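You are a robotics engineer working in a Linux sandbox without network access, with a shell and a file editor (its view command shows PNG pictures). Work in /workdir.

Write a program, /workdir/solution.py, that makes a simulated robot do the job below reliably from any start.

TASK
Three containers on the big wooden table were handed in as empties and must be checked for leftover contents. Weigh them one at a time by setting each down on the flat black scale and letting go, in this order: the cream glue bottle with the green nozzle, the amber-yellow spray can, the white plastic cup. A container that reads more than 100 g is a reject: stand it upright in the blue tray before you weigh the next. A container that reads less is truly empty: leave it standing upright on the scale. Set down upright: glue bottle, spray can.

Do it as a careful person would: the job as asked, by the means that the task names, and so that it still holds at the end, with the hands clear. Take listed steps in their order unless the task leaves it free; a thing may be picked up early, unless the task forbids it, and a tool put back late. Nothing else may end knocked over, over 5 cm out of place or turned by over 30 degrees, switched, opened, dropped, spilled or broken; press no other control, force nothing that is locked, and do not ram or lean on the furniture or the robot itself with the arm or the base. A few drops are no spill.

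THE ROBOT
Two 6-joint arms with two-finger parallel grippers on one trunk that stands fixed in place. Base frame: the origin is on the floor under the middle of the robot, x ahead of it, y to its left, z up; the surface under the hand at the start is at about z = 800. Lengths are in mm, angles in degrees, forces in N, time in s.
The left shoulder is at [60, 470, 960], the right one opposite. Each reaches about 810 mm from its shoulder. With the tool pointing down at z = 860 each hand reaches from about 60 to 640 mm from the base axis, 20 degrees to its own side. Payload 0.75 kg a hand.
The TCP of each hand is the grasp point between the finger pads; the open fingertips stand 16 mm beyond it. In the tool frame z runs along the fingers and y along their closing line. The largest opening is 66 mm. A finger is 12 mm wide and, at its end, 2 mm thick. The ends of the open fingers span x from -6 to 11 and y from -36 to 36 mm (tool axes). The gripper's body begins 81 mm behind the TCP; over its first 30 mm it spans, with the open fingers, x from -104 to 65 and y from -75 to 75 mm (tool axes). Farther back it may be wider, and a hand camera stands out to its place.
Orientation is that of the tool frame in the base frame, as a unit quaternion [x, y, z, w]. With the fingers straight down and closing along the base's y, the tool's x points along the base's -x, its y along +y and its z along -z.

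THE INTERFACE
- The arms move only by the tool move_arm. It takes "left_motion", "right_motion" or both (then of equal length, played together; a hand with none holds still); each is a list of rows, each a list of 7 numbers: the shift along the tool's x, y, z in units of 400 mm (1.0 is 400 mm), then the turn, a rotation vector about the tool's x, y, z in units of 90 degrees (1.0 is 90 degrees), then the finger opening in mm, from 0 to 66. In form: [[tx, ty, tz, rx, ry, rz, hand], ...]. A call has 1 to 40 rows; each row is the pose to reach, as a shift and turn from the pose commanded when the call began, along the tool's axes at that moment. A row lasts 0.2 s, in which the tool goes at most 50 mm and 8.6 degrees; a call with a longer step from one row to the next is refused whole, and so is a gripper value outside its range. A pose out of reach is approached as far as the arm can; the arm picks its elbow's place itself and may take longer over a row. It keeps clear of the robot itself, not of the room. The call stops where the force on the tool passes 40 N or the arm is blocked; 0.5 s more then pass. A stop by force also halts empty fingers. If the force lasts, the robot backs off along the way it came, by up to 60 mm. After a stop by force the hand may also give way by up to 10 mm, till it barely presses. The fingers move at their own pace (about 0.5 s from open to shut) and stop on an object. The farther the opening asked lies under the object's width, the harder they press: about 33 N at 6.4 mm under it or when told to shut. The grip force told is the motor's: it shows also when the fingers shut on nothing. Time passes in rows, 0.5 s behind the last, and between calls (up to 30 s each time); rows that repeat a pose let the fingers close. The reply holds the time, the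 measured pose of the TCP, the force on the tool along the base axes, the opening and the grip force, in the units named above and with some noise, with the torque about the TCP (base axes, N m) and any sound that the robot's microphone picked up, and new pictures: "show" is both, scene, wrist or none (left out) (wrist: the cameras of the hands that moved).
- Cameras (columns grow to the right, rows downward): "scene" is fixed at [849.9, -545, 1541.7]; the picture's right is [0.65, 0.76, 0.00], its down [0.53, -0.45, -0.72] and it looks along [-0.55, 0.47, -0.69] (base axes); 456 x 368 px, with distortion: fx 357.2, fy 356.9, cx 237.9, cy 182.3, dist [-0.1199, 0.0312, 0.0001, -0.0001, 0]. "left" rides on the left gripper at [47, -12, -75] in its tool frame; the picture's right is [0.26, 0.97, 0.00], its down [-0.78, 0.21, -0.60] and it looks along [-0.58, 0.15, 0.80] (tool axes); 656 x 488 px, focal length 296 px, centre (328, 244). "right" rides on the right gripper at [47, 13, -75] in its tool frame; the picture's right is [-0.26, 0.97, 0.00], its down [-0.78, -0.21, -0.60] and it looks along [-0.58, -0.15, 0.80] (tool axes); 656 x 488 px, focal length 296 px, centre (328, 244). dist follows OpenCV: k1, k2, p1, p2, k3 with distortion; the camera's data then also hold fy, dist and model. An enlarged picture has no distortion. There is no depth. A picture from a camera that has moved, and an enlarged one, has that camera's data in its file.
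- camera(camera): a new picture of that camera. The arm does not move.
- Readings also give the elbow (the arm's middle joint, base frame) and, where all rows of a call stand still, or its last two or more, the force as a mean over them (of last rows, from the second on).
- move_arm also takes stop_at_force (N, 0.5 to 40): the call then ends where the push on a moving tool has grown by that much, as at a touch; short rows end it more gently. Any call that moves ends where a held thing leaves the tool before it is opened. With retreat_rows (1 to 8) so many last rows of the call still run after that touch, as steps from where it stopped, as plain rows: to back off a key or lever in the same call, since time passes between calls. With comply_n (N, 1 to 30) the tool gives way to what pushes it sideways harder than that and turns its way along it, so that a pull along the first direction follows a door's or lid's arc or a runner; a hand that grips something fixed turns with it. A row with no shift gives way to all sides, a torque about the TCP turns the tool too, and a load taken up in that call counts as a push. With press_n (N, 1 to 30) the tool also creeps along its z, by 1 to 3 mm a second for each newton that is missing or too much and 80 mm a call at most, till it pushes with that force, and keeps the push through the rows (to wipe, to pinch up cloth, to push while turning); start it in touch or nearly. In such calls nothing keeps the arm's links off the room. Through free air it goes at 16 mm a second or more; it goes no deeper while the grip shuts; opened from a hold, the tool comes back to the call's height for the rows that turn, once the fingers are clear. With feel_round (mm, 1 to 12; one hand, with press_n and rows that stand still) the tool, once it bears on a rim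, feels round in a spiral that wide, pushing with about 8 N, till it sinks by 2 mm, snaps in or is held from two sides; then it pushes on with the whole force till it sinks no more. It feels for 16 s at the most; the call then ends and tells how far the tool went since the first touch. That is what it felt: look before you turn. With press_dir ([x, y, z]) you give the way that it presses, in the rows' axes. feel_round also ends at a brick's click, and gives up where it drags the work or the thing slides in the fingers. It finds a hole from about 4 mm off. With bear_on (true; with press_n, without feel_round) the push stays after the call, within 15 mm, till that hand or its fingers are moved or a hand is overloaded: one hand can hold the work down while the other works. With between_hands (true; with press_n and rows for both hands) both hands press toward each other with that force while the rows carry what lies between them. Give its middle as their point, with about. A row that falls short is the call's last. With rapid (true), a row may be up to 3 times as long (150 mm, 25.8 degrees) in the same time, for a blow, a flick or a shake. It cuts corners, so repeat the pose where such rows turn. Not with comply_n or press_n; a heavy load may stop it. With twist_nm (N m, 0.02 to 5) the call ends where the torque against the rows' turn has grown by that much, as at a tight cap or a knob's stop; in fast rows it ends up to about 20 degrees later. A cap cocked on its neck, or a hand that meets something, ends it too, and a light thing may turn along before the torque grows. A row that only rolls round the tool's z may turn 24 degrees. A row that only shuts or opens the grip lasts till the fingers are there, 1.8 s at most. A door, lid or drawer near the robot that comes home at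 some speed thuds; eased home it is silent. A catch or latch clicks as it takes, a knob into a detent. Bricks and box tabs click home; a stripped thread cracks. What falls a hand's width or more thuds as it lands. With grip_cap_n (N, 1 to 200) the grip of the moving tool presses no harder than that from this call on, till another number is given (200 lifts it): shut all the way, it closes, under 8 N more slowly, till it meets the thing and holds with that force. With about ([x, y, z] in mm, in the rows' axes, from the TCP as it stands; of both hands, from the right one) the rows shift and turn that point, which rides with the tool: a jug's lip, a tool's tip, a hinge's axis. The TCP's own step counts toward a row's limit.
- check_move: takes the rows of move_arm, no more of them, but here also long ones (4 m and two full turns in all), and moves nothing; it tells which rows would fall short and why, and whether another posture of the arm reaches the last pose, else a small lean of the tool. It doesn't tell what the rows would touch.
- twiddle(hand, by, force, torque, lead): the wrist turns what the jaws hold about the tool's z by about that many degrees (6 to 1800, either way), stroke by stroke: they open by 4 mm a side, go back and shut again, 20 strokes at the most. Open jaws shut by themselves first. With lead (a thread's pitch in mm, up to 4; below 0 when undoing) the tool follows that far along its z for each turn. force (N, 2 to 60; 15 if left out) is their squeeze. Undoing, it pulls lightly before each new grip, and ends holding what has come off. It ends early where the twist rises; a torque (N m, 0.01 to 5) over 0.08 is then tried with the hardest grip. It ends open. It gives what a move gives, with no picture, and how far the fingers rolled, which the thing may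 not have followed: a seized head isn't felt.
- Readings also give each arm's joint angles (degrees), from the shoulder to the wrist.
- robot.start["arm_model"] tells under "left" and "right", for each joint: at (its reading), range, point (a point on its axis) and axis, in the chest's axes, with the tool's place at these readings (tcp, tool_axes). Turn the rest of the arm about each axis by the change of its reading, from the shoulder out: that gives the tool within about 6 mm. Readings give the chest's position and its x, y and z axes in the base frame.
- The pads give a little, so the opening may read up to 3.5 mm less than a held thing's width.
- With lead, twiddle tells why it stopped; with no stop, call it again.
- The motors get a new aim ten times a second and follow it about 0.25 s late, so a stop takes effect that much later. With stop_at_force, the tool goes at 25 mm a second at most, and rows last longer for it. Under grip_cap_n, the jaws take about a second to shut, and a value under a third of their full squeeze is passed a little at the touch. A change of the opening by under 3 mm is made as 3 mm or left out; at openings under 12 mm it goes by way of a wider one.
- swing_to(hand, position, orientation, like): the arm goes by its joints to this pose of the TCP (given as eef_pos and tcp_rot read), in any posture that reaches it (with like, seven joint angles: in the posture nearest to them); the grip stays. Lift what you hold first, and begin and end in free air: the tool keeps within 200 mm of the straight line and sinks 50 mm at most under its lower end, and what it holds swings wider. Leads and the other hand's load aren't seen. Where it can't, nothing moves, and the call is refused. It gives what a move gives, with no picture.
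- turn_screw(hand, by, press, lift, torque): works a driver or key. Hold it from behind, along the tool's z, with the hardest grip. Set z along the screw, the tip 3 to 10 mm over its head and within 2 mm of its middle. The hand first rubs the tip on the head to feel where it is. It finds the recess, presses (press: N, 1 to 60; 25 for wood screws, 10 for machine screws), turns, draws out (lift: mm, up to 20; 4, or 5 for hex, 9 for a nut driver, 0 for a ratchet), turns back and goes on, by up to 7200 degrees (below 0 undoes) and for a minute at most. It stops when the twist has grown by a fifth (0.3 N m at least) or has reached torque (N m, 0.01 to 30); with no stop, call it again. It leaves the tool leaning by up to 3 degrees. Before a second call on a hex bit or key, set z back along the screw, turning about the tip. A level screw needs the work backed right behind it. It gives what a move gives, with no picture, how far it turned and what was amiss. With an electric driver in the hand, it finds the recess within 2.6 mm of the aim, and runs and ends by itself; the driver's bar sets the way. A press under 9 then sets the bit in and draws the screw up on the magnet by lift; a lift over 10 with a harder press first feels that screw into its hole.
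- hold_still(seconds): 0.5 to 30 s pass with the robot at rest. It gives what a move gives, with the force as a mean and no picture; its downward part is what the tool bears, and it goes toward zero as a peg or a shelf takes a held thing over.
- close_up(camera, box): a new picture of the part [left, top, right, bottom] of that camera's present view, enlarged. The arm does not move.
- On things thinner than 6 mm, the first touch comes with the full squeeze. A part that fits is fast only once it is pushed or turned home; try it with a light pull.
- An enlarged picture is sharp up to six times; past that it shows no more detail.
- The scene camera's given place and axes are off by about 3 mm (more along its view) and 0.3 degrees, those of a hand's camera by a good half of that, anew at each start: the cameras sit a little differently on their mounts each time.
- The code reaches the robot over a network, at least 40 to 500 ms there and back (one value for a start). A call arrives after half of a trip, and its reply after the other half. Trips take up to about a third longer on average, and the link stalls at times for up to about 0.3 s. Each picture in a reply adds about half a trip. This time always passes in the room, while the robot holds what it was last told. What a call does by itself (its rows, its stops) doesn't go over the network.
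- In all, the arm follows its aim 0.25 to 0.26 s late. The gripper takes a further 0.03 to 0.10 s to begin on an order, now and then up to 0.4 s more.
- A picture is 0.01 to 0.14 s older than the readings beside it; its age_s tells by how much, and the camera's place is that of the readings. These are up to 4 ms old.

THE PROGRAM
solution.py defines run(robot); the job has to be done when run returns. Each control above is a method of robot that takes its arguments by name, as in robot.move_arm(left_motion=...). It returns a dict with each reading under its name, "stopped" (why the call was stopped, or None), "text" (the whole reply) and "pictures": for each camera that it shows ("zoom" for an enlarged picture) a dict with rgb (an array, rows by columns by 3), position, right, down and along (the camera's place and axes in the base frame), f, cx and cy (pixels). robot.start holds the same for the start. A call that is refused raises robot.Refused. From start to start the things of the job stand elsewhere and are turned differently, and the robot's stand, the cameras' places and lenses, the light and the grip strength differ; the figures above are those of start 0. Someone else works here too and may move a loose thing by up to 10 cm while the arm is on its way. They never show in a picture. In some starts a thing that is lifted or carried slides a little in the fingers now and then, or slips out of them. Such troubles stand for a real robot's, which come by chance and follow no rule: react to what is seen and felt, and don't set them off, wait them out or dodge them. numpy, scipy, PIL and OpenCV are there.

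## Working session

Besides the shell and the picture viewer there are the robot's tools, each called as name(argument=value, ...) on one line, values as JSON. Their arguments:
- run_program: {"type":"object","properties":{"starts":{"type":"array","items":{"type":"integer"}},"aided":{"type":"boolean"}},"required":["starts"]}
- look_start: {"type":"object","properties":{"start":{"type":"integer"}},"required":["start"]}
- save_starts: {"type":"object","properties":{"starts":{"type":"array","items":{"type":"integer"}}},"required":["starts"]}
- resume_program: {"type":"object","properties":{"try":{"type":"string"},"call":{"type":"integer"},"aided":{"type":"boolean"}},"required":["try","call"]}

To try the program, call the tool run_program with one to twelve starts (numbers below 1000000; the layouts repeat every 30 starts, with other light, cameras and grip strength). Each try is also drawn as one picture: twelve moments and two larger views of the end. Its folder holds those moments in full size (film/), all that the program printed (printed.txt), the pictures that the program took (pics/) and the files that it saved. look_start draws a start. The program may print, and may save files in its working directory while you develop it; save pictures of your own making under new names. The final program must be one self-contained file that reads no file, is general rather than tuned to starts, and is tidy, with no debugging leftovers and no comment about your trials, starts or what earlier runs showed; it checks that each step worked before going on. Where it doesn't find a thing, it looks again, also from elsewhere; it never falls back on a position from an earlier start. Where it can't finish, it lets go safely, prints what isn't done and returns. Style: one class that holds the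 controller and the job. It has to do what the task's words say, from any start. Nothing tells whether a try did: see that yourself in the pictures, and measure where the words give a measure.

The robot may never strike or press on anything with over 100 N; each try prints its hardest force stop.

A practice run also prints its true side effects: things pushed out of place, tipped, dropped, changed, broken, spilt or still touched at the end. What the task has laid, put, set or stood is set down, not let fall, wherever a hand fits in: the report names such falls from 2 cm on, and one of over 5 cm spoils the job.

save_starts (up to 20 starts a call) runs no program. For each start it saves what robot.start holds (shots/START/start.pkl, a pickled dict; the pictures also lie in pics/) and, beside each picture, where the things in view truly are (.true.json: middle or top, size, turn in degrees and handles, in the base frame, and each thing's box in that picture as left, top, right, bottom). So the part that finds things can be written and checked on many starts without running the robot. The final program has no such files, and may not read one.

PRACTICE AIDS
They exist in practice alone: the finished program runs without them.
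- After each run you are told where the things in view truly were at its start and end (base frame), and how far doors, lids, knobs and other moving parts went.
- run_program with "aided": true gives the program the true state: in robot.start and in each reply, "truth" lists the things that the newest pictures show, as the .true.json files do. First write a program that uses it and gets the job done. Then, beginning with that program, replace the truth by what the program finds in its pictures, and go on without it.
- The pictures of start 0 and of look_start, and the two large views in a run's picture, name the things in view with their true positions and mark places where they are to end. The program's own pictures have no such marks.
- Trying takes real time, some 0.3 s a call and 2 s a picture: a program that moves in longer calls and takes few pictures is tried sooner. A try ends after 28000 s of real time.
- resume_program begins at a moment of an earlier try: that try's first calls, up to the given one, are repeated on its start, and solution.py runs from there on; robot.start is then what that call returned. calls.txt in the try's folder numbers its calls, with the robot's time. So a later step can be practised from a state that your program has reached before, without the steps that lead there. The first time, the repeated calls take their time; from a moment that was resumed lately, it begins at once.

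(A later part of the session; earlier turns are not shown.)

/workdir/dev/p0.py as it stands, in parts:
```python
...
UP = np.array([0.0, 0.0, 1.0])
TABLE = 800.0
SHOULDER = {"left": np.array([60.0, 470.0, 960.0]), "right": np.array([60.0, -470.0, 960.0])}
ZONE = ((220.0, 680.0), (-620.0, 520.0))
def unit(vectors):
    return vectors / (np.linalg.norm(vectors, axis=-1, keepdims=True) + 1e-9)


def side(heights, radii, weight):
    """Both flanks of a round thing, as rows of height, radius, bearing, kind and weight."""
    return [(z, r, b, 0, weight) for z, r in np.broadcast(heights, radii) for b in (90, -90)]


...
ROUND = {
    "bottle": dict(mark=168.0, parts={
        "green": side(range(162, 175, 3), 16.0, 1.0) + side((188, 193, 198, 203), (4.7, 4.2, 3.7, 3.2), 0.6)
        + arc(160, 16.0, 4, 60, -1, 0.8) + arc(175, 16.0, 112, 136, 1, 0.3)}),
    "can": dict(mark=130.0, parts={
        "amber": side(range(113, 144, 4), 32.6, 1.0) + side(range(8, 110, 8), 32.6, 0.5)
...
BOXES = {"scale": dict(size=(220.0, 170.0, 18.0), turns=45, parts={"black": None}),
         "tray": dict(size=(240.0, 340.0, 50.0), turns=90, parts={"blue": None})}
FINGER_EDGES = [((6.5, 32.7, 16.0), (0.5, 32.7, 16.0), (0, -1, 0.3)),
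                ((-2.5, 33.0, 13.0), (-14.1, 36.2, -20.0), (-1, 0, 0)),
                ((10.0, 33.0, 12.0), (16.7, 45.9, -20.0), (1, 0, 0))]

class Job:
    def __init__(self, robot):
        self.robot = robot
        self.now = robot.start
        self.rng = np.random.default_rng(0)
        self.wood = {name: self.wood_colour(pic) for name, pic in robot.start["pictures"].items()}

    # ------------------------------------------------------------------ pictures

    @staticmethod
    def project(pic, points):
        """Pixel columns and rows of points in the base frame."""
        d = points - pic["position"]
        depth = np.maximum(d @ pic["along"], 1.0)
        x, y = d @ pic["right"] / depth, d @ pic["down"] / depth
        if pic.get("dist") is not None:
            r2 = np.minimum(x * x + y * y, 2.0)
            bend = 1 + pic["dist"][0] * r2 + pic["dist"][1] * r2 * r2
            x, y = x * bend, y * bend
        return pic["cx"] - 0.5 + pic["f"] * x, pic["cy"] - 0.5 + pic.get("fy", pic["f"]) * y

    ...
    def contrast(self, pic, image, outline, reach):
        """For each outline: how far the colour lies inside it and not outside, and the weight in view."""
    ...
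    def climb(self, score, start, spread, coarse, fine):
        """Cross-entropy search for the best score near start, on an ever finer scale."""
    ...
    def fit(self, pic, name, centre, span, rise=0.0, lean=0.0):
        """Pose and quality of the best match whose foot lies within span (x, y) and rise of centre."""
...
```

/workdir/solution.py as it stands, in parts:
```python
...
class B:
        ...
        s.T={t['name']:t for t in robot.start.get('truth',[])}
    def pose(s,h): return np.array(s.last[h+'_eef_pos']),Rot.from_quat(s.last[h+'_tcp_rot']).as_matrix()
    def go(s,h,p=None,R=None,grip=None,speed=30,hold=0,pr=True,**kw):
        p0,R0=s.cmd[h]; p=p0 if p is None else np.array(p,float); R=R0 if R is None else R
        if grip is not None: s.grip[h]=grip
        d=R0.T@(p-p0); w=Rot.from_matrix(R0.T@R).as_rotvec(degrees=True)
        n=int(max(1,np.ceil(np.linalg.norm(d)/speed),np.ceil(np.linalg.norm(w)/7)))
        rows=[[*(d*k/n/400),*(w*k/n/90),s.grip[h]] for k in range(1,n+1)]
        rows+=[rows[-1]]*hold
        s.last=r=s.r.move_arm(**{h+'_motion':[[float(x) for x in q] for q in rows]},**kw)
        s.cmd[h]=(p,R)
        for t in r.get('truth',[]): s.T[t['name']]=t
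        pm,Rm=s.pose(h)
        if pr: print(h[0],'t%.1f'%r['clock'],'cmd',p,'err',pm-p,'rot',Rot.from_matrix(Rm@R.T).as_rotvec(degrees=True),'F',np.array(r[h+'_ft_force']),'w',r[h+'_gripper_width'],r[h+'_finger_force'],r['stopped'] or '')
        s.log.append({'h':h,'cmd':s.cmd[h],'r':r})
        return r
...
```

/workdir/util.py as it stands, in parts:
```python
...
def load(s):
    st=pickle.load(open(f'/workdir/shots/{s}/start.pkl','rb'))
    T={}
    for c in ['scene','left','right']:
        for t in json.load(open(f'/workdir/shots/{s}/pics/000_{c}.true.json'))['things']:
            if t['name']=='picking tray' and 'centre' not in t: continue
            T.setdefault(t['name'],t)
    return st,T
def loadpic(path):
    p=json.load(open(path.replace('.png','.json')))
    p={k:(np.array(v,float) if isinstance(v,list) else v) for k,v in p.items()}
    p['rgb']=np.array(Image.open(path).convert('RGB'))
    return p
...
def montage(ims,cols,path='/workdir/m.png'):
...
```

View /workdir/m.png

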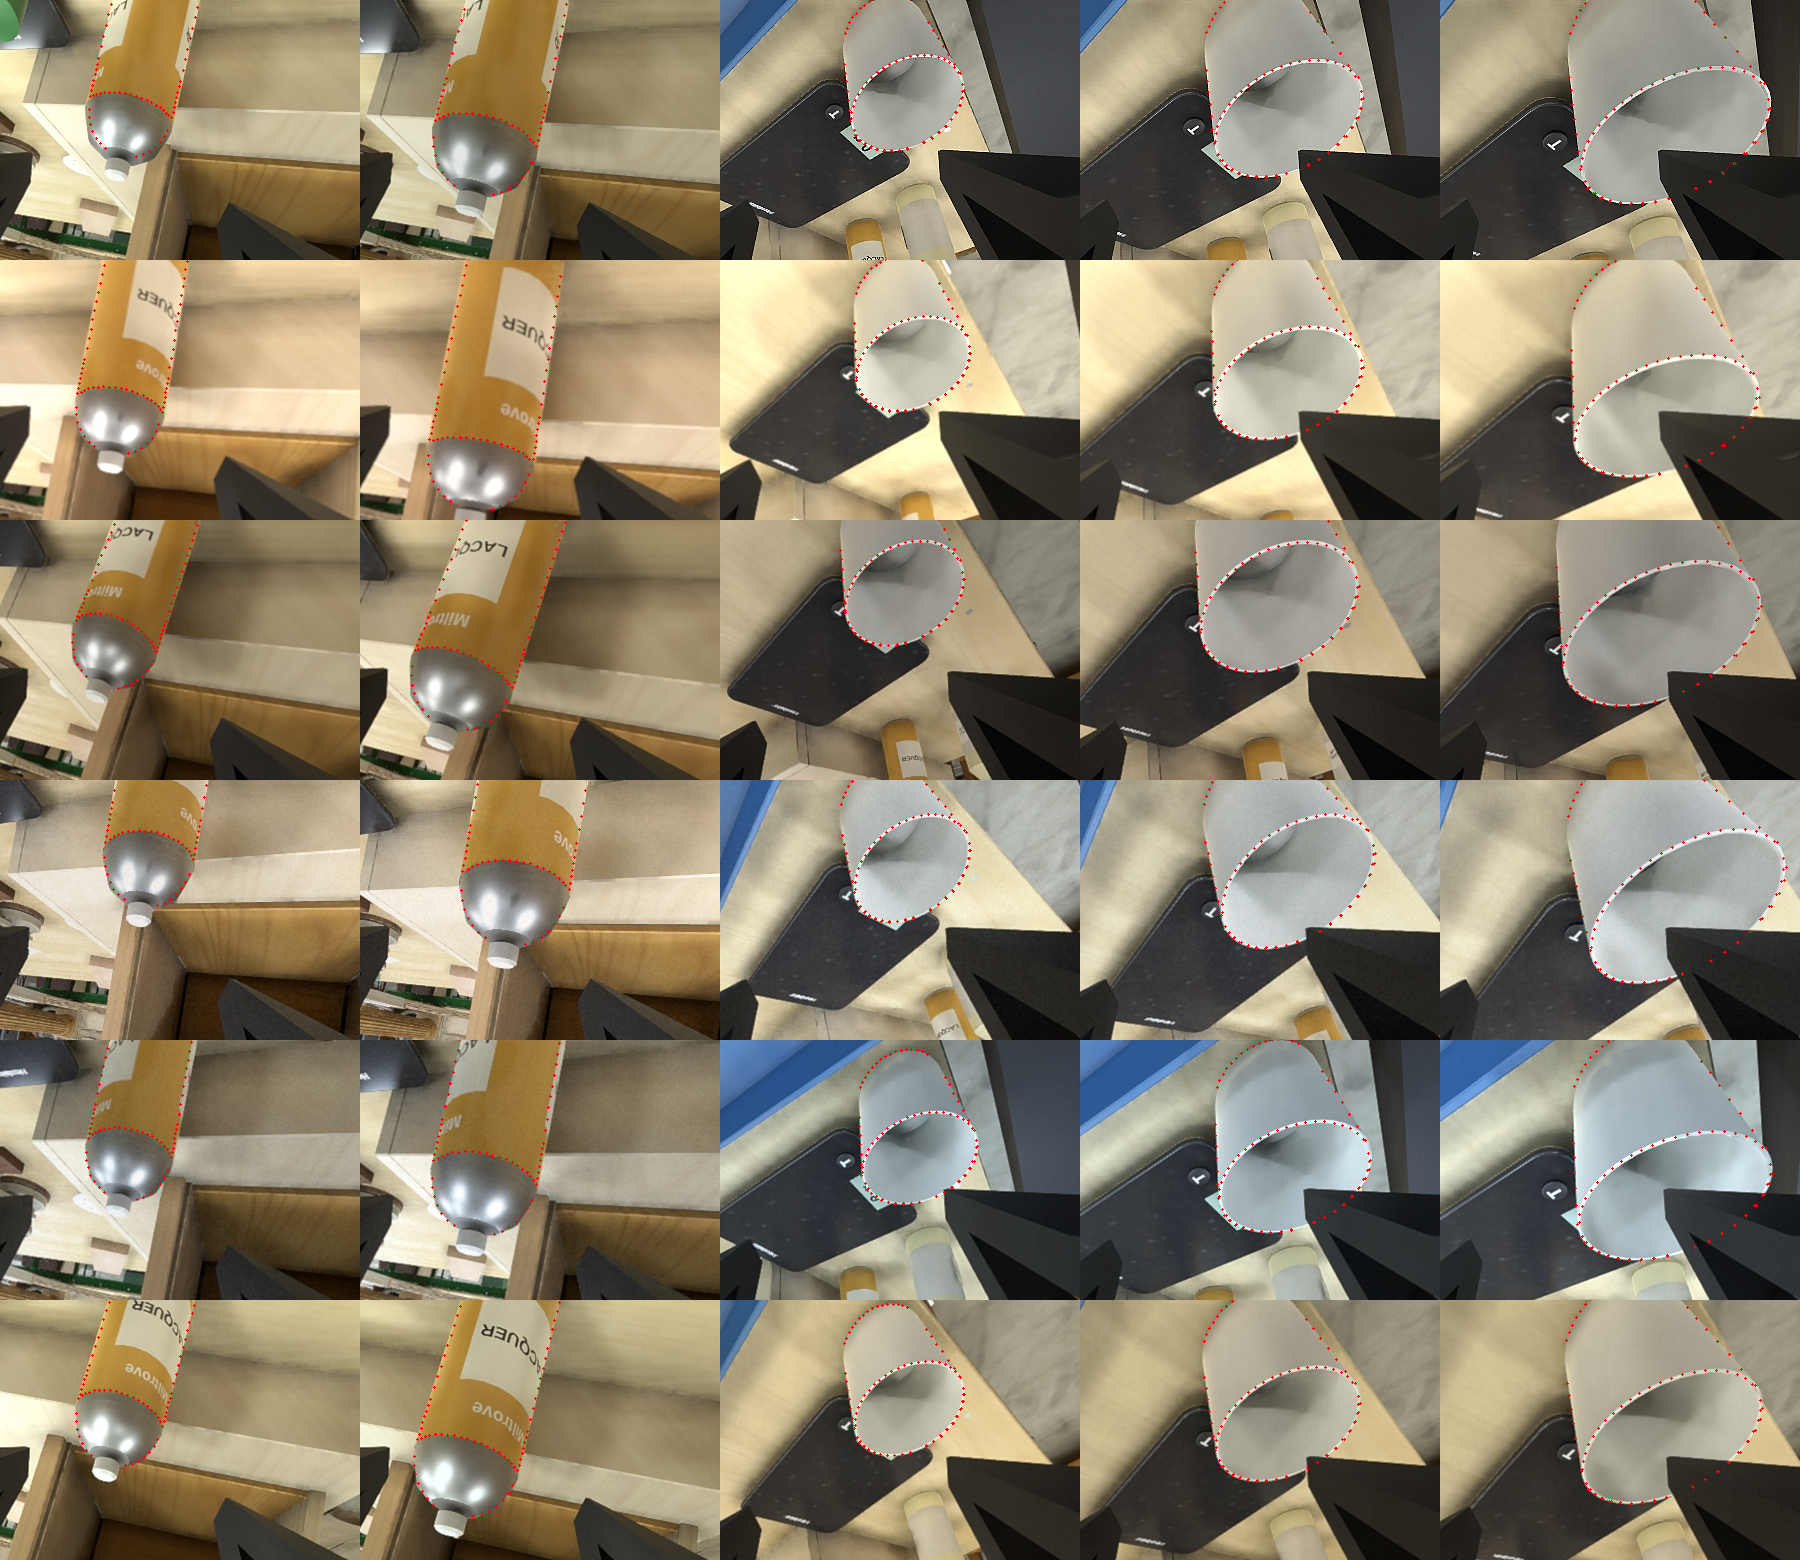

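```bash
cd /workdir; cat > dev/p1.py <<'E'

    # ------------------------------------------------------------------ looking

    def take(self, camera):
        return self.tag(self.robot.camera(camera=camera)["pictures"][camera], camera)

    def tag(self, pic, camera):
        """Names a picture's camera; a hand's picture gets the corrected place and its fingers masked."""
        pic = dict(pic, camera=camera)
        if camera == "scene":
            return pic
        tcp, axes = self.pose(camera)
        width = self.now[camera + "_gripper_width"]
        if width > OPEN - 0.5 and pic["rgb"].shape == self.backdrop[camera].shape + (3,):
            self.find_fingers(pic, tcp, axes)
        pic["position"] = pic["position"] + axes @ self.mount[camera]
        mask = np.zeros(pic["rgb"].shape[:2], np.uint8)
        for sign in (1, -1):
            corners = (FINGER_HULL + [0, (width - OPEN) / 2, 0]) * [1, sign, 1]
            pixels = np.column_stack(self.project(pic, tcp + corners @ axes.T))
            cv2.fillConvexPoly(mask, cv2.convexHull(pixels.round().astype(np.int32)), 1)
        pic["fingers"] = mask > 0
        skew = axes @ self.skew[camera] @ axes.T
        pic["position"] = tcp + skew @ (pic["position"] - tcp)
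        for key in ("right", "down", "along"):
            pic[key] = skew @ pic[key]
        return pic

    def find_fingers(self, pic, tcp, axes):
        """Corrects the hand camera's place on its mount by where the open fingertips show."""
        hand = pic["camera"]
        light = cv2.GaussianBlur(pic["rgb"][..., 1].astype(np.float32), (0, 0), 0.7) / self.wood[hand][1]
        self.backdrop[hand] = np.maximum(self.backdrop[hand], light)
        dark = (1 - np.clip(self.backdrop[hand], 0.25, 1.0)).astype(np.float32)
        run = np.linspace(0, 1, 8)[:, None]
        local = np.vstack([(a + run * np.subtract(b, a)) * [1, s, 1] for a, b, _ in FINGER_EDGES for s in (1, -1)])
        out = np.vstack([np.tile(unit(np.multiply(o, [1, s, 1])), (8, 1)) for _, _, o in FINGER_EDGES for s in (1, -1)])

        def score(shifts, reach):
            points = tcp + (local - shifts[:, None]) @ axes.T
            outline = points, out @ axes.T, np.ones(len(local)), np.full(len(local), 3.0)
            return self.contrast(pic, dark, outline, reach)[0] - 0.01 * np.square(shifts).sum(axis=1)

        self.mount[hand] = self.climb(score, np.zeros(3), np.full(3, 1.5), 3.0, 0.9)

    def zoom(self, pic, point, half):
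        """An enlarged picture of what lies within half mm of a point; None if that is out of view."""
        u, v = self.project(pic, point)
        height, width = pic["rgb"].shape[:2]
        if not (0 < u < width and 0 < v < height):
            return None
        size = max(half * pic["f"] / ((point - pic["position"]) @ pic["along"]), height / 12)
        box = np.clip([u - size, v - size, u + size, v + size], 0, [width, height] * 2)
        reply = self.robot.close_up(camera=pic["camera"], box=[int(b) for b in box])
        return self.tag(reply["pictures"]["zoom"], pic["camera"])

    def floor_under(self, point):
        """Height of what a thing stands on at this place."""
        for name, height in (("scale", BOXES["scale"]["size"][2]), ("tray", TRAY_FLOOR)):
            if name in self.at and self.inset(name, point) > 0:
                return TABLE + height
        return TABLE

    def inset(self, name, points):
        """How far points lie inside a box's footprint."""
        pose, (length, width, _) = self.at[name], BOXES[name]["size"]
        local = (points[..., :2] - pose[:2]) @ [1, 1j] * np.exp(-1j * pose[3])
        return np.minimum(length / 2 - np.abs(local.real), width / 2 - np.abs(local.imag))

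    def search(self, pic, name):
        """Looks for a thing near its last place, then all over the table. True if it was found."""
        areas = [(np.array([*np.mean(ZONE, axis=1), TABLE]), np.ptp(ZONE, axis=1) / 2)]
        if name in self.at:
            areas.insert(0, (self.at[name][:3], (35, 35)))
        by_hand = pic["camera"] != "scene"
        for centre, span in areas:
            pose, quality = self.fit(pic, name, centre, span, rise=18 * (by_hand and name in ROUND))
            if quality > FOUND[name]:
                height = TABLE if name in BOXES else self.floor_under(pose)
                if not by_hand and abs(height - pose[2]) > 5:
                    pose = self.fit(pic, name, np.array([*pose[:2], height]), (35, 35))[0]
                self.at[name] = np.array([*pose[:2], height, pose[3]])
                return True
        return False

    def survey(self, names):
        """Brings the places of these things up to date from the scene camera; returns those it missed."""
        pic = self.take("scene")
        return [name for name in names if not self.search(pic, name)]

    def locate(self, names):
        """Finds things, with the hand cameras where the scene camera fails; returns those still missing."""
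        missing = self.survey(names)
        for place, turn, tilt in LOOKOUTS:
            for hand, sign in (("left", 1), ("right", -1)):
                if missing:
                    self.travel(hand, np.multiply(place, [1, sign, 1]), self.frame(np.radians(turn * sign), tilt))
                    pic = self.take(hand)
                    missing = [name for name in self.survey(missing) if not self.search(pic, name)]
        return missing

    # ------------------------------------------------------------------ moving

    def pose(self, hand):
        return np.array(self.now[hand + "_eef_pos"]), Rotation.from_quat(self.now[hand + "_tcp_rot"]).as_matrix()

    @staticmethod
    def frame(heading, tilt):
        """Tool axes with the fingers closing level and tilted up from straight down along heading."""
        return Rotation.from_euler("yz", [np.pi - np.radians(tilt), heading]).as_matrix()

    @staticmethod
    def heading(hand, points):
        return np.arctan2(points[..., 1] - SHOULDER[hand][1], points[..., 0] - SHOULDER[hand][0])

    def move(self, hand, path, pace=40.0, hold=0, **options):
        """Goes through (position, axes) poses as they are read, pace mm a row; returns why it stopped."""
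        poses = [self.pose(hand)]
        for position, axes in path:
            start, begun = poses[-1]
            turn = Rotation.from_matrix(begun.T @ axes).as_rotvec()
            count = int(np.ceil(max(np.linalg.norm(position - start) / pace, np.linalg.norm(turn) / 0.12, 1)))
            poses += [(start + (position - start) * k / count, begun @ turned(turn * k / count))
                      for k in range(1, count + 1)]
        poses += poses[-1:] * hold
        for first in range(0, len(poses) - 1, 40):
            start, begun = poses[first]
            turns = [Rotation.from_matrix(begun.T @ axes).as_rotvec() for _, axes in poses[first + 1:first + 41]]
            rows = [[*(self.aim[hand].T @ (position - start) / 400), *(turn / (np.pi / 2)), self.opening[hand]]
                    for (position, _), turn in zip(poses[first + 1:], turns)]
            self.now = self.robot.move_arm(**{hand + "_motion": np.array(rows).tolist()}, **options)
            self.aim[hand] = self.aim[hand] @ turned(turns[-1])
            if self.now["stopped"] or Rotation.from_matrix(self.aim[hand].T @ self.pose(hand)[1]).magnitude() > 0.07:
                self.aim[hand] = self.pose(hand)[1]
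            if self.now["stopped"]:
                return self.now["stopped"]
        return None

    def settle(self, hand, position, axes, within=4.0, pace=40.0):
        """Moves to a pose and makes up for what the soft joints fall short by."""
        for _ in range(3):
            if np.linalg.norm(self.pose(hand)[0] - position) > within or _ == 0:
                stopped = self.move(hand, [(position, axes)], pace)
                if stopped:
                    raise Setback(stopped)

    def grip(self, hand, opening):
        self.opening[hand] = opening
        self.move(hand, [self.pose(hand)], hold=4)

    def travel(self, hand, position, axes):
        """Takes an empty hand to a pose by way of a height above everything."""
        start, begun = self.pose(hand)
        path = [(np.array([*start[:2], max(start[2], HIGH + 15)]), begun)]
        goal = np.array([*position[:2], max(position[2], HIGH + 15)])
        swing = np.array([self.heading(hand, start), self.heading(hand, goal)])
        radius = np.linalg.norm(np.array([start, goal])[:, :2] - SHOULDER[hand][:2], axis=1)
        turn = Rotation.from_matrix(begun.T @ axes).as_rotvec()
        count = 1 + int(abs(swing[1] - swing[0]) / 0.35)
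        for share in np.arange(1, count + 1) / count:
            angle, far = swing @ [1 - share, share], radius @ [1 - share, share]
            height = path[0][0][2] * (1 - share) + goal[2] * share
            path.append((np.array([*(SHOULDER[hand][:2] + far * np.array([np.cos(angle), np.sin(angle)])), height]),
                         begun @ turned(turn * share)))
        stopped = self.move(hand, path + [(position, axes)], 45.0)
        if stopped:
            raise Setback(stopped)

    def park(self, hand):
        place = np.multiply(PARK, [1, 1 if hand == "left" else -1, 1])
        if np.linalg.norm(self.pose(hand)[0] - place) > 40:
            self.travel(hand, place, self.frame(self.heading(hand, place), 25))

    # ------------------------------------------------------------------ room

    def clearance(self, points, but=()):
        """Distance of points from the nearest known thing."""
        best = np.full(points.shape[:-1], 200.0)
        for name, pose in self.at.items():
            if name in but:
                continue
            if name in BOXES:
                inset = self.inset(name, points)
                solids = [(np.abs(inset - 3) - 3 if name == "tray" else -inset, BOXES[name]["size"][2])]
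            else:
                far = np.linalg.norm(points[..., :2] - pose[:2], axis=-1)
                solids = [(far - radius, height) for radius, height in GRASP[name]["bulk"]]
            for aside, height in solids:
                above = points[..., 2] - pose[2] - height
                best = np.minimum(best, np.where((aside > 0) & (above > 0), np.hypot(aside, above),
                                                 np.maximum(aside, above)))
        return best

    def hand_room(self, tcps, headings, tilt, but=()):
        """Clearance of a hand at each of these places and headings."""
        local = HAND @ self.frame(0.0, tilt).T
        flat = local[:, :2] @ [1, 1j] * np.exp(1j * np.asarray(headings))[..., None]
        points = tcps[..., None, :] + np.stack([flat.real, flat.imag, np.broadcast_to(local[:, 2], flat.shape)], -1)
        return self.clearance(points, but).min(axis=-1)

    def in_reach(self, hand, tcp, axes):
        wrist = np.linalg.norm(tcp - WRIST * axes[:, 2] - SHOULDER[hand])
        return REACH[0] < wrist < REACH[1]

    def grasp_pose(self, name, foot, heading, wall):
        """The TCP's place and axes for holding a thing; wall is the side of the cup that is pinched."""
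        grasp = GRASP[name]
        axes = self.frame(heading, grasp["tilt"])
        ahead = np.array([np.cos(heading), np.sin(heading), 0])
        tcp = foot[:3] + grasp["height"] * UP + grasp["beyond"] * ahead + wall * grasp["aside"] * axes[:, 1]
        return tcp, turned(-ahead * wall * np.radians(grasp["slope"])) @ axes

    def choose_grasp(self, hand, name):
        """The swerve from the arm's own heading, and the side, that leave the hand most room."""
        options = []
        for swerve in np.radians([0, 10, -10, 20, -20, 35, -35]):
            for wall in (1, -1):
                heading = self.heading(hand, self.at[name]) + swerve
                tcp, axes = self.grasp_pose(name, self.at[name], heading, wall)
                way = tcp - np.arange(0, 131, 26.0)[:, None] * axes[:, 2]
                room = self.hand_room(way, heading, GRASP[name]["tilt"], (name, "scale")).min()
                options.append((min(room, 30) - 20 * abs(swerve) + 0.01 * room, swerve, wall))
        return max(options)[1:]

    def route(self, hand, name, start, goal, height, swerve, wall):
        """A level way for a carried thing's foot that keeps it and the hand clear, or None."""
        low, high = np.minimum(start[:2], goal[:2]) - 135, np.maximum(start[:2], goal[:2]) + [15, 135]
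        x, y = np.meshgrid(np.arange(max(low[0], ZONE[0][0] + 20), high[0], 10.0),
                           np.arange(low[1], high[1], 10.0), indexing="ij")
        feet = np.dstack([x, y, np.full_like(x, height)]).reshape(-1, 3)
        headings = self.heading(hand, feet) + swerve
        offset = self.grasp_pose(name, np.zeros(3), 0.0, wall)[0]
        flat = offset[:2] @ [1, 1j] * np.exp(1j * headings)
        tcps = feet + np.column_stack([flat.real, flat.imag, np.full(len(feet), offset[2])])
        room = self.hand_room(tcps, headings, GRASP[name]["tilt"], (name, "scale"))
        room = np.minimum(room, self.clearance(feet, (name, *BOXES)) - GRASP[name]["bulk"][0][0])
        far = np.linalg.norm(feet[:, :2] - SHOULDER[hand][:2], axis=1)
        cost = 1 + np.square(np.maximum(45 - room, 0) / 10) + np.maximum(280 - far, 0)
        index = np.arange(len(feet)).reshape(x.shape)
        edges = []
        for i, j in ((1, 0), (0, 1), (1, 1), (1, -1), (2, 1), (1, 2), (2, -1), (1, -2)):
            a = index[:x.shape[0] - i, max(-j, 0):x.shape[1] - max(j, 0)].ravel()
            b = a + i * x.shape[1] + j
            edges.append((np.hypot(i, j) * (cost[a] + cost[b]), a, b))
        length, a, b = map(np.concatenate, zip(*edges))
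        first, last = (np.linalg.norm(feet[:, :2] - p[:2], axis=1).argmin() for p in (start, goal))
        before = dijkstra(coo_matrix((length, (a, b)), (len(feet),) * 2).tocsr(), False, first, True)[1]
        cells = [last]
        while cells[-1] != first:
            cells.append(before[cells[-1]])
        if room[cells].min() < min(12, room[first], room[last]):
            return None
        way = np.vstack([[*start[:2], height], feet[cells[-2:0:-1]], [*goal[:2], height]])
        way[1:-1] = (way[:-2] + way[1:-1] + way[2:]) / 3
        return way

    # ------------------------------------------------------------------ handling

    def sight(self, hand, name, expected, span):
        """A thing's mark and upright in the hand's read axes, from its camera; None if it is not seen."""
        tcp, axes = self.pose(hand)
        pose, quality = self.fit(self.take(hand), name, expected, (span, span), rise=min(span, 28),
                                 lean=0.0 if name == "bottle" else 0.04)
        if quality < SEEN[name]:
            return None
        true = axes @ self.skew[hand]
        return dict(tcp=tcp, axes=axes, mark=true.T @ (pose[:3] + ROUND[name]["mark"] * UP - tcp),
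                    up=None if name == "bottle" else true.T @ unit(np.array([*pose[4:6], 1.0])))

    def reckon(self, hand, name, sights):
        """From several sights of a standing thing: the hand's true skew, and the foot's place as read."""
        last = sights[-1]
        rows, values = [np.hstack([np.zeros((3, 3)), np.eye(3)]) / 0.06], [np.zeros(3)]
        for sight in sights:
            true = sight["axes"] @ self.skew[hand]
            doubt = np.linalg.norm(sight["tcp"] - last["tcp"]) * 0.006 + np.linalg.norm(sight["mark"]) * 0.002
            weight = np.diag(1 / (np.array([0.8, 0.25, 1.5]) + doubt * np.array([2, 1, 3]))) @ true.T
            rows.append(weight @ np.hstack([np.eye(3), true @ np.cross(np.eye(3), sight["mark"])]))
            values.append(weight @ (sight["tcp"] + true @ sight["mark"]))
            if sight["up"] is not None:
                weight = np.diag([1 / 0.06, 1 / 0.015, 1 / 0.06]) @ true.T
                rows.append(weight @ np.hstack([np.zeros((3, 3)), true @ np.cross(np.eye(3), sight["up"])]))
                values.append(weight @ (true @ sight["up"] - UP))
        answer = np.linalg.lstsq(np.vstack(rows), np.concatenate(values), rcond=None)[0]
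        self.skew[hand] = self.skew[hand] @ turned(answer[3:])
        return last["tcp"] + last["axes"] @ self.skew[hand] @ last["mark"] - ROUND[name]["mark"] * UP

    def pick(self, hand, name):
        """Closes in on a thing under the hand's camera and grips it. Returns how it is held."""
        grasp = GRASP[name]
        swerve, wall = self.choose_grasp(hand, name)
        foot = self.at[name][:3] - self.offset(hand, self.at[name])
        self.opening[hand] = OPEN

        def target():
            return self.grasp_pose(name, foot, self.heading(hand, foot) + swerve, wall)

        tcp, axes = target()
        self.travel(hand, tcp - grasp["halts"][0] * axes[:, 2], axes @ self.skew[hand].T)
        sights, halts, nudges = [], list(grasp["halts"][1:]), 0
        while True:
            sight = self.sight(hand, name, foot, 14 if sights else 42)
            if sight is None:
                self.withdraw(hand)
                raise Setback(f"the {name} is not where it was")
            sights.append(sight)
            foot = self.reckon(hand, name, sights)
            tcp, axes = target()
            miss = axes.T @ (tcp - self.pose(hand)[0])
            self.trace("sight", hand, name, miss, foot, sight)
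            if halts:
                self.move(hand, [(tcp - halts.pop(0) * axes[:, 2], axes @ self.skew[hand].T)], 20.0)
            elif abs(miss[1]) > grasp["play"] and nudges < 6:
                nudges += 1
                self.move(hand, [(self.pose(hand)[0] + miss[1] * axes[:, 1], self.pose(hand)[1])])
            else:
                break
        self.move(hand, [(tcp, self.pose(hand)[1])], 8.0)
        self.trace("in", axes.T @ (tcp - self.pose(hand)[0]))
        self.grip(hand, 0.0)
        self.trace("grip")
        if not self.holding(hand, name):
            self.grip(hand, OPEN)
            self.withdraw(hand)
            raise Setback(f"the grip on the {name} missed")
        self.shift[hand] = turned(-self.heading(hand, foot) * UP) @ (self.at[name][:3] - foot)
        back = turned(-self.heading(hand, foot) * UP)
        return dict(swerve=swerve, wall=wall, tcp=back @ (self.pose(hand)[0] - foot), axes=back @ self.pose(hand)[1])

    def offset(self, hand, point):
        """How far the TCP truly lies from where it is read, as last seen at a grasp."""
        return turned(self.heading(hand, point) * UP) @ self.shift[hand]

    def holding(self, hand, name):
        low, high = GRASP[name]["width"]
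        return low <= self.now[hand + "_gripper_width"] <= high

    def withdraw(self, hand, by=90.0):
        """Backs the hand off along its fingers."""
        tcp, axes = self.pose(hand)
        back = -(axes @ self.skew[hand])[:, 2]
        self.move(hand, [(tcp + back * by * share, axes) for share in (0.05, 0.1, 0.2, 0.3, 0.4, 0.5, 0.7, 1.0)])

    def carry_pose(self, hand, hold, foot):
        """The pose, as read, that puts the held thing's foot here."""
        foot = foot - self.offset(hand, foot)
        turn = turned(self.heading(hand, foot) * UP)
        return foot + turn @ hold["tcp"], turn @ hold["axes"]

    def carry(self, hand, name, hold, goal, over):
        """Lifts the held thing just clear of the height over, and takes it above the goal."""
        start = self.at[name][:3]
        height = over + LIFT
        way = self.route(hand, name, start, goal, height, hold["swerve"], hold["wall"])
        if way is None:
            height = TABLE + 230
            way = np.array([[*start[:2], height], [*goal[:2], height]])
        self.settle(hand, *self.carry_pose(hand, hold, way[0]), pace=12.0)
        self.trace("lifted")
        stopped = self.move(hand, [self.carry_pose(hand, hold, foot) for foot in way[1:]], 25.0)
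        self.trace("carried")
        if stopped or not self.holding(hand, name):
            raise Setback(stopped or f"the {name} slipped")

    def set_down(self, hand, name, hold, goal):
        """Lowers the held thing until it stands, lets go and backs off."""
        self.settle(hand, *self.carry_pose(hand, hold, goal + 15 * UP), pace=12.0)
        self.trace("above")
        tcp, axes = self.pose(hand)
        self.move(hand, [(tcp - 50 * UP, axes)], 3.0, stop_at_force=5.0)
        self.trace("down", self.pose(hand)[0] - self.carry_pose(hand, hold, goal)[0])
        self.grip(hand, GRASP[name]["release"])
        self.trace("open")
        self.withdraw(hand)
        self.at[name] = np.array([*goal, 0.0])
E
python3 - <<'E'
s=open('/workdir/dev/p0.py').read()
s=s.replace('''

class Job:''','''FINGER_HULL = np.array([(9.5, 32, 17), (-2.5, 32, 17), (9.5, 36, 17), (-26, 38, -50), (25, 58, -50), (20, 36, -50)])

# Points on the hand, in tool axes: fingers, body and wrist.
HAND = np.array(
    [(x, s * y, z) for z, xs, ys in ((16, (-6, 11), (36,)), (-10, (-11, 16), (33, 45)), (-35, (-20, 22), (35, 56)),
                                     (-60, (-28, 30), (38, 68))) for x in xs for y in ys for s in (1, -1)]
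    + [(x, y, z) for z in (-81, -111) for x in (-104, -60, -20, 22, 65) for y in (-75, -50, -25, 0, 25, 50, 75)]
    + [(x, y, z) for z in (-145, -180, -215) for x in (-45, 45) for y in (-40, 0, 40)], float)
OPEN = 66.0
WRIST = 200.0
REACH = (200.0, 592.0)
HIGH = 1080.0
LIFT = 25.0
TRAY_FLOOR = 4.0
PARK = (250.0, 310.0, 1130.0)
LOOKOUTS = [((270.0, 330.0, 1150.0), -25, 25), ((240.0, 170.0, 1180.0), -20, 15), ((300.0, 420.0, 1150.0), -10, 15)]

# Least match quality to count a thing as found on the table, and as seen from close by.
FOUND = {"bottle": 0.5, "can": 0.3, "cup": 0.45, "scale": 0.35, "tray": 0.45}
SEEN = {"bottle": 0.5, "can": 0.4, "cup": 0.45}

# How each container is held: the TCP's place from its foot, the tool's tilt, the halts for a look on
# the way in, the sideways play, the opening that shows a good grip, and its bulk as (radius, height).
GRASP = {
    "bottle": dict(height=167.0, beyond=0.0, aside=0.0, slope=0.0, tilt=45, halts=(130, 80, 45), play=2.0,
                   width=(24, 36), release=OPEN, bulk=((31, 150), (20, 205))),
    "can": dict(height=118.0, beyond=0.0, aside=0.0, slope=0.0, tilt=45, halts=(165, 115, 72, 42), play=0.6,
                width=(56, 65.6), release=OPEN, bulk=((33, 165), (20, 192))),
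    "cup": dict(height=68.0, beyond=6.0, aside=39.5, slope=4.0, tilt=25, halts=(150, 95, 55), play=2.5,
                width=(0, 9), release=34.0, bulk=((43, 80),)),
}


class Setback(Exception):
    """A step did not work out; the job looks again and repeats it."""


class Job:''')
s=s.replace('''def side(heights''','''def turned(vector):
    return Rotation.from_rotvec(vector).as_matrix()


def side(heights''')
s=s.replace('''for name, pic in robot.start["pictures"].items()}
''','''for name, pic in robot.start["pictures"].items()}
        self.at = {}
        self.aim = {hand: self.pose(hand)[1] for hand in SHOULDER}
        self.opening = {hand: OPEN for hand in SHOULDER}
        self.skew = {hand: np.eye(3) for hand in SHOULDER}
        self.shift = {hand: np.zeros(3) for hand in SHOULDER}
        self.mount = {hand: np.zeros(3) for hand in SHOULDER}
        self.backdrop = {hand: np.zeros(robot.start["pictures"][hand]["rgb"].shape[:2]) for hand in SHOULDER}
        for hand in SHOULDER:
            self.tag(robot.start["pictures"][hand], hand)
''')
open('/workdir/dev/p0.py','w').write(s)
E
cat > dev/e3.py <<'E'

    def trace(self,tag,*a):
        np.set_printoptions(precision=1,suppress=True,linewidth=200)
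        h=self.hand; n=self.now
        if tag=='sight':
            a=(a[2],a[3],Rotation.from_matrix(self.skew[h]).as_rotvec(degrees=True),self.mount[h])
            print(f"{n['clock']:.0f} sight",*a)
        else: print(f"{n['clock']:.0f}",tag,*a,np.array(n[h+'_eef_pos']),np.array(n[h+'_ft_force']),n[h+'_gripper_width'],n[h+'_finger_force'],n['stopped'] or '')
        if tag in('in','lifted','carried','down','open'): self.robot.camera(camera=h)

    def work(self):
        print(self.locate(['scale','tray','bottle','can','cup']))
        for name in ['bottle','can','cup']:
            self.park('right'); self.hand='left'
            sc=self.at['scale']; goal=np.array([sc[0]+18,sc[1],818])
            hold=self.pick('left',name); self.carry('left',name,hold,goal,818); self.set_down('left',name,hold,goal)
            self.park('left')
            self.zoom(self.take('scene'),sc[:3]+[-86,0,18],60)
            if name=='cup': break
            self.hand='right'; tr=self.at['tray']; goal=np.array([tr[0],tr[1]+(-90 if name=='bottle' else 80),804])
            hold=self.pick('right',name); self.carry('right',name,hold,goal,850); self.set_down('right',name,hold,goal)

def run(robot):
    Job(robot).work()
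E
cat dev/p0.py dev/p1.py dev/e3.py > solution.py; python3 - <<'E'
import sys,types; sys.path.insert(0,'/workdir')
from util import *
import solution as S
np.set_printoptions(precision=2,suppress=True,linewidth=200)
for s in (0,2,7): 
    st,T=load(s); j=S.Job(types.SimpleNamespace(start=st)); print(j.mount)
print(j.frame(0,0), j.frame(np.pi/2,45))
E
```

```text
{'left': array([-1.63, -1.31,  2.74]), 'right': array([ 2.12, -1.15, -3.13])}
{'left': array([-1.66, -0.16, -0.03]), 'right': array([-1.1 , -0.26,  3.39])}
{'left': array([ 0.13,  0.36, -2.87]), 'right': array([-2.99, -1.26,  2.93])}
[[-1.  0.  0.]
 [ 0.  1.  0.]
 [-0.  0. -1.]] [[-0.   -1.    0.  ]
 [-0.71  0.    0.71]
 [-0.71  0.   -0.71]]
```

run_program(starts=[0])

```text
start 0: the program ran to its end; ended at 183 s after 134 calls; force stops 0; side effects: none; picture: runs/006_start0/film.png
truly, at the start (base frame, mm): glue bottle middle [359.0, 302.0, 902.0], turned 25.0 degrees; parts scale pan top [468.0, 25.0, 818.0], turned -90.0 degrees; picking tray top [365.0, -271.0, 804.0], turned 88.0 degrees; lacquer spray can middle [410.0, 196.0, 888.0], turned -102.0 degrees; mixing cup middle [298.0, -40.0, 840.0], turned -90.0 degrees; lacquer spray can nozzle middle [410.0, 196.0, 985.0], slid to -0.0 (shut 0.0, open 5.0); parts scale tare button middle [364.0, -30.0, 819.0], slid to -0.0 (shut 0.0, open 2.0); parts scale middle [450.0, 25.0, 809.0], turned -90.0 degrees; picking tray middle [365.0, -271.0, 825.0], turned 88.0 degrees; poplar keystone middle [600.0, -200.0, 815.0], turned -85.0 degrees
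truly, at the end (base frame, mm): glue bottle middle [353.0, -356.0, 906.0], turned -19.0 degrees; picking tray top [365.0, -271.0, 804.0], turned 88.0 degrees; lacquer spray can middle [360.0, -182.0, 892.0], turned -123.0 degrees; mixing cup middle [468.0, 17.0, 858.0], turned -64.0 degrees; lacquer spray can nozzle middle [360.0, -182.0, 989.0], slid to -0.0 (shut 0.0, open 5.0); picking tray middle [365.0, -271.0, 825.0], turned 88.0 degrees; parts scale tare button middle [364.0, -30.0, 819.0], slid to -0.0 (shut 0.0, open 2.0)
truly, parts that move: lacquer spray can nozzle slides from 0 (shut) to 5 (open) mm: -0 at the start, -0 to -0 on the way, -0 at the end; parts scale tare button slides from 0 (shut) to 2 (open) mm: -0 at the start, -0 to -0 on the way, -0 at the end
3 
96 lifted [405.8 191.6 962.2] [  2.5   0.4 -12.7] 64.0 33.0 
100 carried [462.8  21.  977.4] [-10.8  14.4  -6.1] 64.0 33.0 
102 above [463.4  19.4 955.5] [ 1.4 -4.3  2. ] 64.0 33.0 
105 down [ 1.7 -2.2  2.4] [463.7  18.9 941.8] [-1.8  1.4 -2.3] 64.0 32.8 stopped in row 10 (left hand): the force on the tool changed by as much as was asked; the commanded pose now lies on the row's line, as far along as the tool got
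107 open [463.3  20.3 940.6] [ 0.2  0.3 -1. ] 66.0 0.0 
116 sight [  2.4  -2.2 172.5] [476.1  24.3 819.7] [ 3.1  2.2 -2.6] [ 1.6 -1.1 -4. ]
118 sight [ -3.6  -6.7 108.8] [480.1  14.6 821.8] [5.9 2.9 1.2] [ 2.7 -1.2 -3.8]
120 sight [-1.6 -0.7 64.2] [476.5  14.  826.8] [5.1 2.7 0.4] [ 2.5 -0.8 -3.9]
122 sight [ 0.   3.2 43.3] [476.7  16.  827.4] [ 4.6  2.3 -0.3] [ 2.3 -1.3 -3.5]
124 sight [ 0.1  1.2 42.2] [476.   16.5 827.2] [ 4.2  2.3 -0.6] [ 2.3 -0.9 -3.1]
125 sight [ 0.3  0.8 41.8] [476.   16.5 827.2] [ 4.1  2.3 -0.6] [ 2.2 -1.  -3.2]
127 sight [ 1.6 -0.2 41.1] [475.1  15.7 826.9] [ 4.   2.5 -0.8] [ 2.3 -1.3 -3.1]
130 in [-1.1 -0.7  1.2] [473.6  14.9 945. ] [-11.8 -11.6   2.1] 66.0 0.1 
132 grip [474.1  16.  944.7] [-8.9 -7.7  1.8] 64.0 32.9 
135 lifted [474.   17.5 998.1] [  2.4   3.8 -12.5] 64.0 32.5 
139 carried [ 365.7 -196.  1014.8] [11.6  8.5 -4.8] 64.0 33.0 
143 above [ 366.8 -199.7  946.5] [ 0.5 -0.8  0.5] 64.0 33.4 
145 down [ 1.7  0.8 -4.7] [ 367.8 -198.6  926. ] [2.3 4.  0. ] 64.0 32.9 stopped in row 10 (right hand): the force on the tool changed by as much as was asked; the commanded pose now lies on the row's line, as far along as the tool got
148 open [ 366.1 -199.6  924.4] [-1.1  2.5 -1.8] 66.0 0.1 
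155 sight [  6.6  -4.1 152. ] [294.5 -38.3 803.3] [ 1.8  0.9 -1.7] [-2.  -1.4  1.8]
158 sight [-0.4  0.6 97.1] [297.4 -38.5 800.9] [ 0.8  0.8 -2.9] [-1.2 -1.5  2.6]
160 sight [-6.2  2.4 52.3] [298.5 -38.7 799.7] [ 0.2  1.  -4. ] [-1.1 -1.5  2.3]
163 in [ 0.7 -1.4 -0.7] [338.5 -27.6 867.3] [-8.3 15.9  2.5] 66.0 0.1 
165 grip [338.7 -29.5 867.4] [-6.5 12.2  1. ] 4.0 33.4 
168 lifted [339.7 -30.9 910.4] [-0.2 -0.9 -7.3] 4.0 33.3 
171 carried [496.8  46.9 932.4] [-10.8   9.1  -0.7] 4.0 33.2 
173 above [501.3  47.2 900.7] [-13.9  12.7   0.4] 4.0 33.1 
174 down [ 0.6  0.4 10.6] [501.9  46.9 896. ] [-11.3   9.8  -3.4] 4.0 33.1 stopped in row 5 (left hand): the force on the tool changed by as much as was asked; the commanded pose now lies on the row's line, as far along as the tool got
177 open [502.1  46.8 898.3] [-7.5  7.6 -2. ] 34.0 0.0
```

View /workdir/runs/006_start0/film.png

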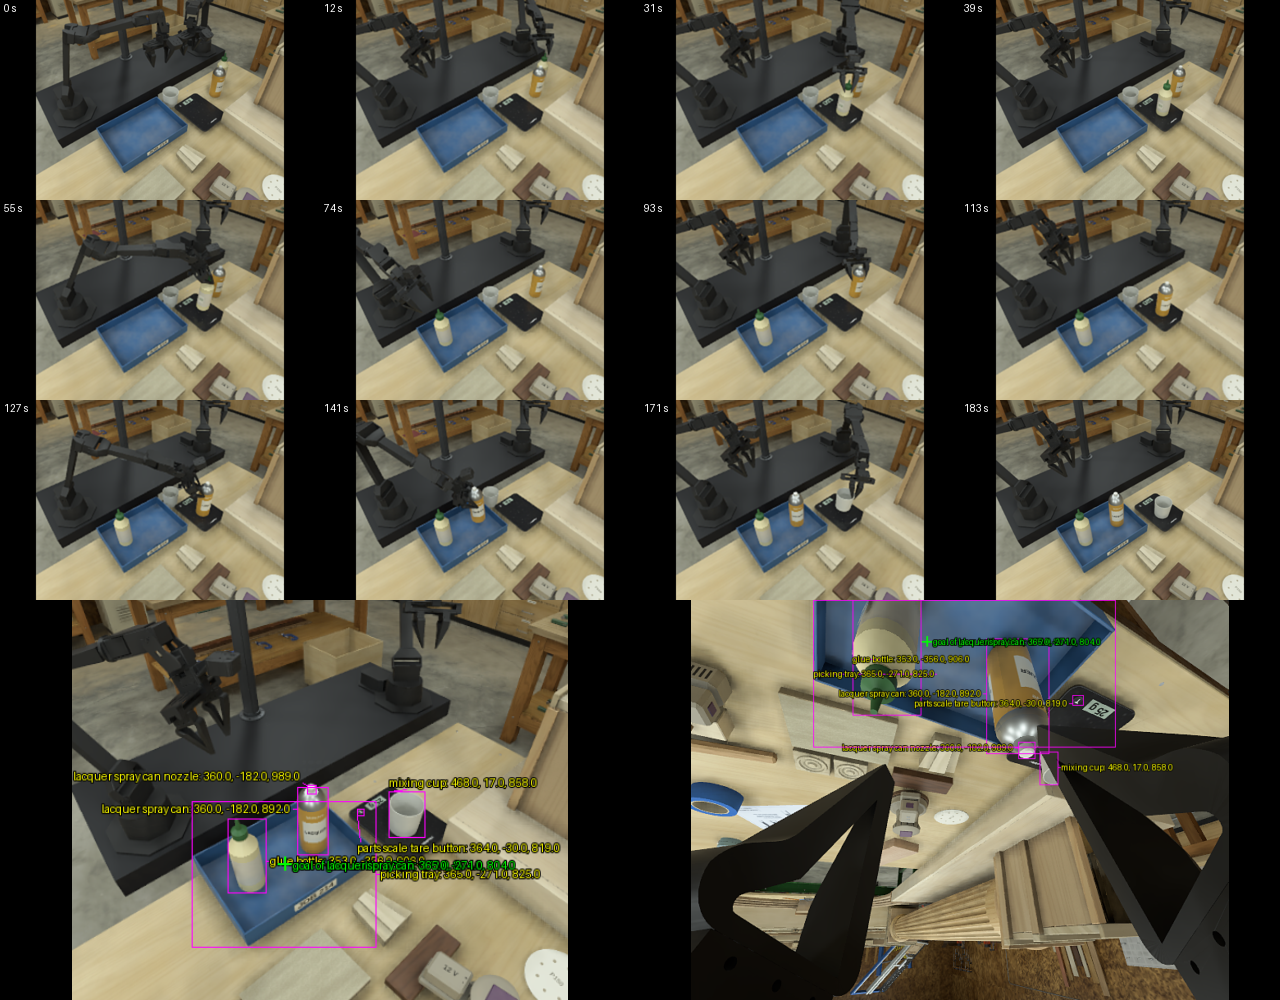

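```bash
cd /workdir; cut -c1-130 runs/006_start0/printed.txt | head -36; python3 - <<'E'
import sys,glob; sys.path.insert(0,'/workdir')
from util import *
fs=sorted(glob.glob('runs/006_start0/pics/*.png'))
z=[f for f in fs if 'zoom' in f]; h=[f for f in fs if 'left' in f or 'right' in f][2:]
print([f[-13:-4] for f in h])
ims=[loadpic(f)['rgb'] for f in z]
montage(ims,3,'/workdir/m2.png')
montage([cv2.resize(loadpic(f)['rgb'][:330,110:550],None,fx=.5,fy=.5,interpolation=cv2.INTER_AREA) for f in h],9)
E
```

```text
[]
8 sight [ -0.1  -3.3 139.9] [369.9 296.5 794.8] [ 0.  0. -0.] [-2.6 -1.3  2. ]
10 sight [ 6.  -1.3 79.1] [364.1 299.9 796. ] [-0.1  1.3  0. ] [-1.7 -0.9  1.6]
12 sight [-3.4  1.9 46. ] [366.6 297.9 797. ] [ 0.2  0.3 -0.6] [-2.1 -1.   2.6]
14 in [-6.7 -0.2 -2. ] [363.8 299.6 957.9] [-9.3  4.7 -0.1] 66.0 0.0 
17 grip [368.8 297.5 964.4] [-0.8  1.4  4.7] 26.8 33.0 
20 lifted [ 368.7  297.7 1005.3] [  2.9  -1.3 -13.1] 26.4 32.6 
26 carried [ 477.    16.7 1016. ] [-14.6  14.5  -7.7] 26.4 33.2 
29 above [477.1  18.  997.6] [ 2.2 -1.8  2.9] 26.4 32.6 
31 down [ 2.  -0.4  1.1] [478.7  16.7 983.5] [-2.7  1.8 -1.3] 26.4 33.1 stopped in row 8 (left hand): the force on the tool change
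33 open [477.3  18.4 981.8] [-3.9  3.4 -1.8] 66.0 0.0 
42 sight [  3.8  10.4 138. ] [470.1  34.6 816.4] [ 0.  0. -0.] [ 2.5 -0.9 -3.4]
44 sight [ -3.7 -11.6  70.9] [476.3  21.7 818.2] [ 5.2  1.1 -1.1] [ 2.8 -1.3 -4.1]
46 sight [-4.  -2.  41.2] [474.7  21.6 823.2] [ 5.1 -0.  -2.8] [ 3.  -0.9 -4.3]
48 sight [-3.5  0.1 41.1] [475.1  22.7 823.2] [ 4.9 -0.5 -4.5] [ 2.3 -1.  -3.1]
50 in [0.9 2.  0.9] [476.6  21.4 991.4] [-13.1 -14.4  -3.9] 66.0 0.1 
53 grip [477.   22.6 992.6] [-7.  -7.1  0.8] 28.0 32.7 
57 lifted [ 479.8   23.5 1039. ] [ 8.3  9.1 -8.6] 28.0 33.6 
63 carried [ 367.1 -364.9 1055.8] [12.3  4.7 -1.5] 28.0 33.3 
67 above [ 369.2 -362.8  993.5] [-0.8  1.5  1.4] 27.8 33.0 
69 down [ 0.1  0.4 -1.3] [ 368.7 -363.   977.3] [ 0.6  1.  -3.6] 27.8 32.7 stopped in row 8 (right hand): the force on the tool ch
71 open [ 368.6 -363.2  977.4] [-2.5  1.3 -1.5] 66.0 0.0 
79 sight [  8.9  -4.4 161.1] [408.1 191.2 798.5] [ 2.1  2.8 -2.4] [-2.1 -1.2  2.5]
81 sight [  2.    0.4 111.5] [405.5 194.4 799.5] [ 1.8  3.7 -2.7] [-1.9 -1.   3.2]
83 sight [-5.6  1.1 71.8] [406.4 192.6 800.8] [ 2.1  2.9 -2.3] [-1.6 -1.2  2.5]
85 sight [-2.  -0.9 38.7] [406.  192.3 802.1] [ 2.4  2.5 -2. ] [-1.4 -1.5  3.3]
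86 sight [-1.6 -1.4 38.5] [406.  192.3 802.3] [ 2.4  2.3 -2. ] [-1.4 -1.3  3.3]
88 sight [-1.4  0.1 38.6] [406.3 192.5 802.2] [ 2.3  2.2 -2. ] [-1.4 -1.1  3.3]
91 in [0.1 0.5 1.5] [405.2 192.7 921.3] [-7.7  5.8  2.4] 66.0 0.1 
93 grip [405.7 191.1 921.4] [-4.7  3.7  0.8] 64.0 33.3 
96 lifted [405.8 191.6 962.2] [  2.5   0.4 -12.7] 64.0 33.0 
100 carried [462.8  21.  977.4] [-10.8  14.4  -6.1] 64.0 33.0 
102 above [463.4  19.4 955.5] [ 1.4 -4.3  2. ] 64.0 33.0 
105 down [ 1.7 -2.2  2.4] [463.7  18.9 941.8] [-1.8  1.4 -2.3] 64.0 32.8 stopped in row 10 (left hand): the force on the tool chan
107 open [463.3  20.3 940.6] [ 0.2  0.3 -1. ] 66.0 0.0 
116 sight [  2.4  -2.2 172.5] [476.1  24.3 819.7] [ 3.1  2.2 -2.6] [ 1.6 -1.1 -4. ]
['/005_left', '/007_left', '/010_left', '/012_left', '/017_left', '/020_left', '/024_left', '/027_left', '034_right', '037_right', '039_right', '041_right', '044_right', '050_right', '053_right', '058_right', '060_right', '/065_left', '/068_left', '/070_left', '/072_left', '/075_left', '/077_left', '/079_left', '/084_left', '/087_left', '/091_left', '/094_left', '101_right', '103_right', '106_right', '108_right', '110_right', '112_right', '115_right', '117_right', '122_right', '124_right', '129_right', '131_right', '/136_left', '/138_left', '/141_left', '/143_left', '/147_left', '/150_left', '/153_left', '/155_left']
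```

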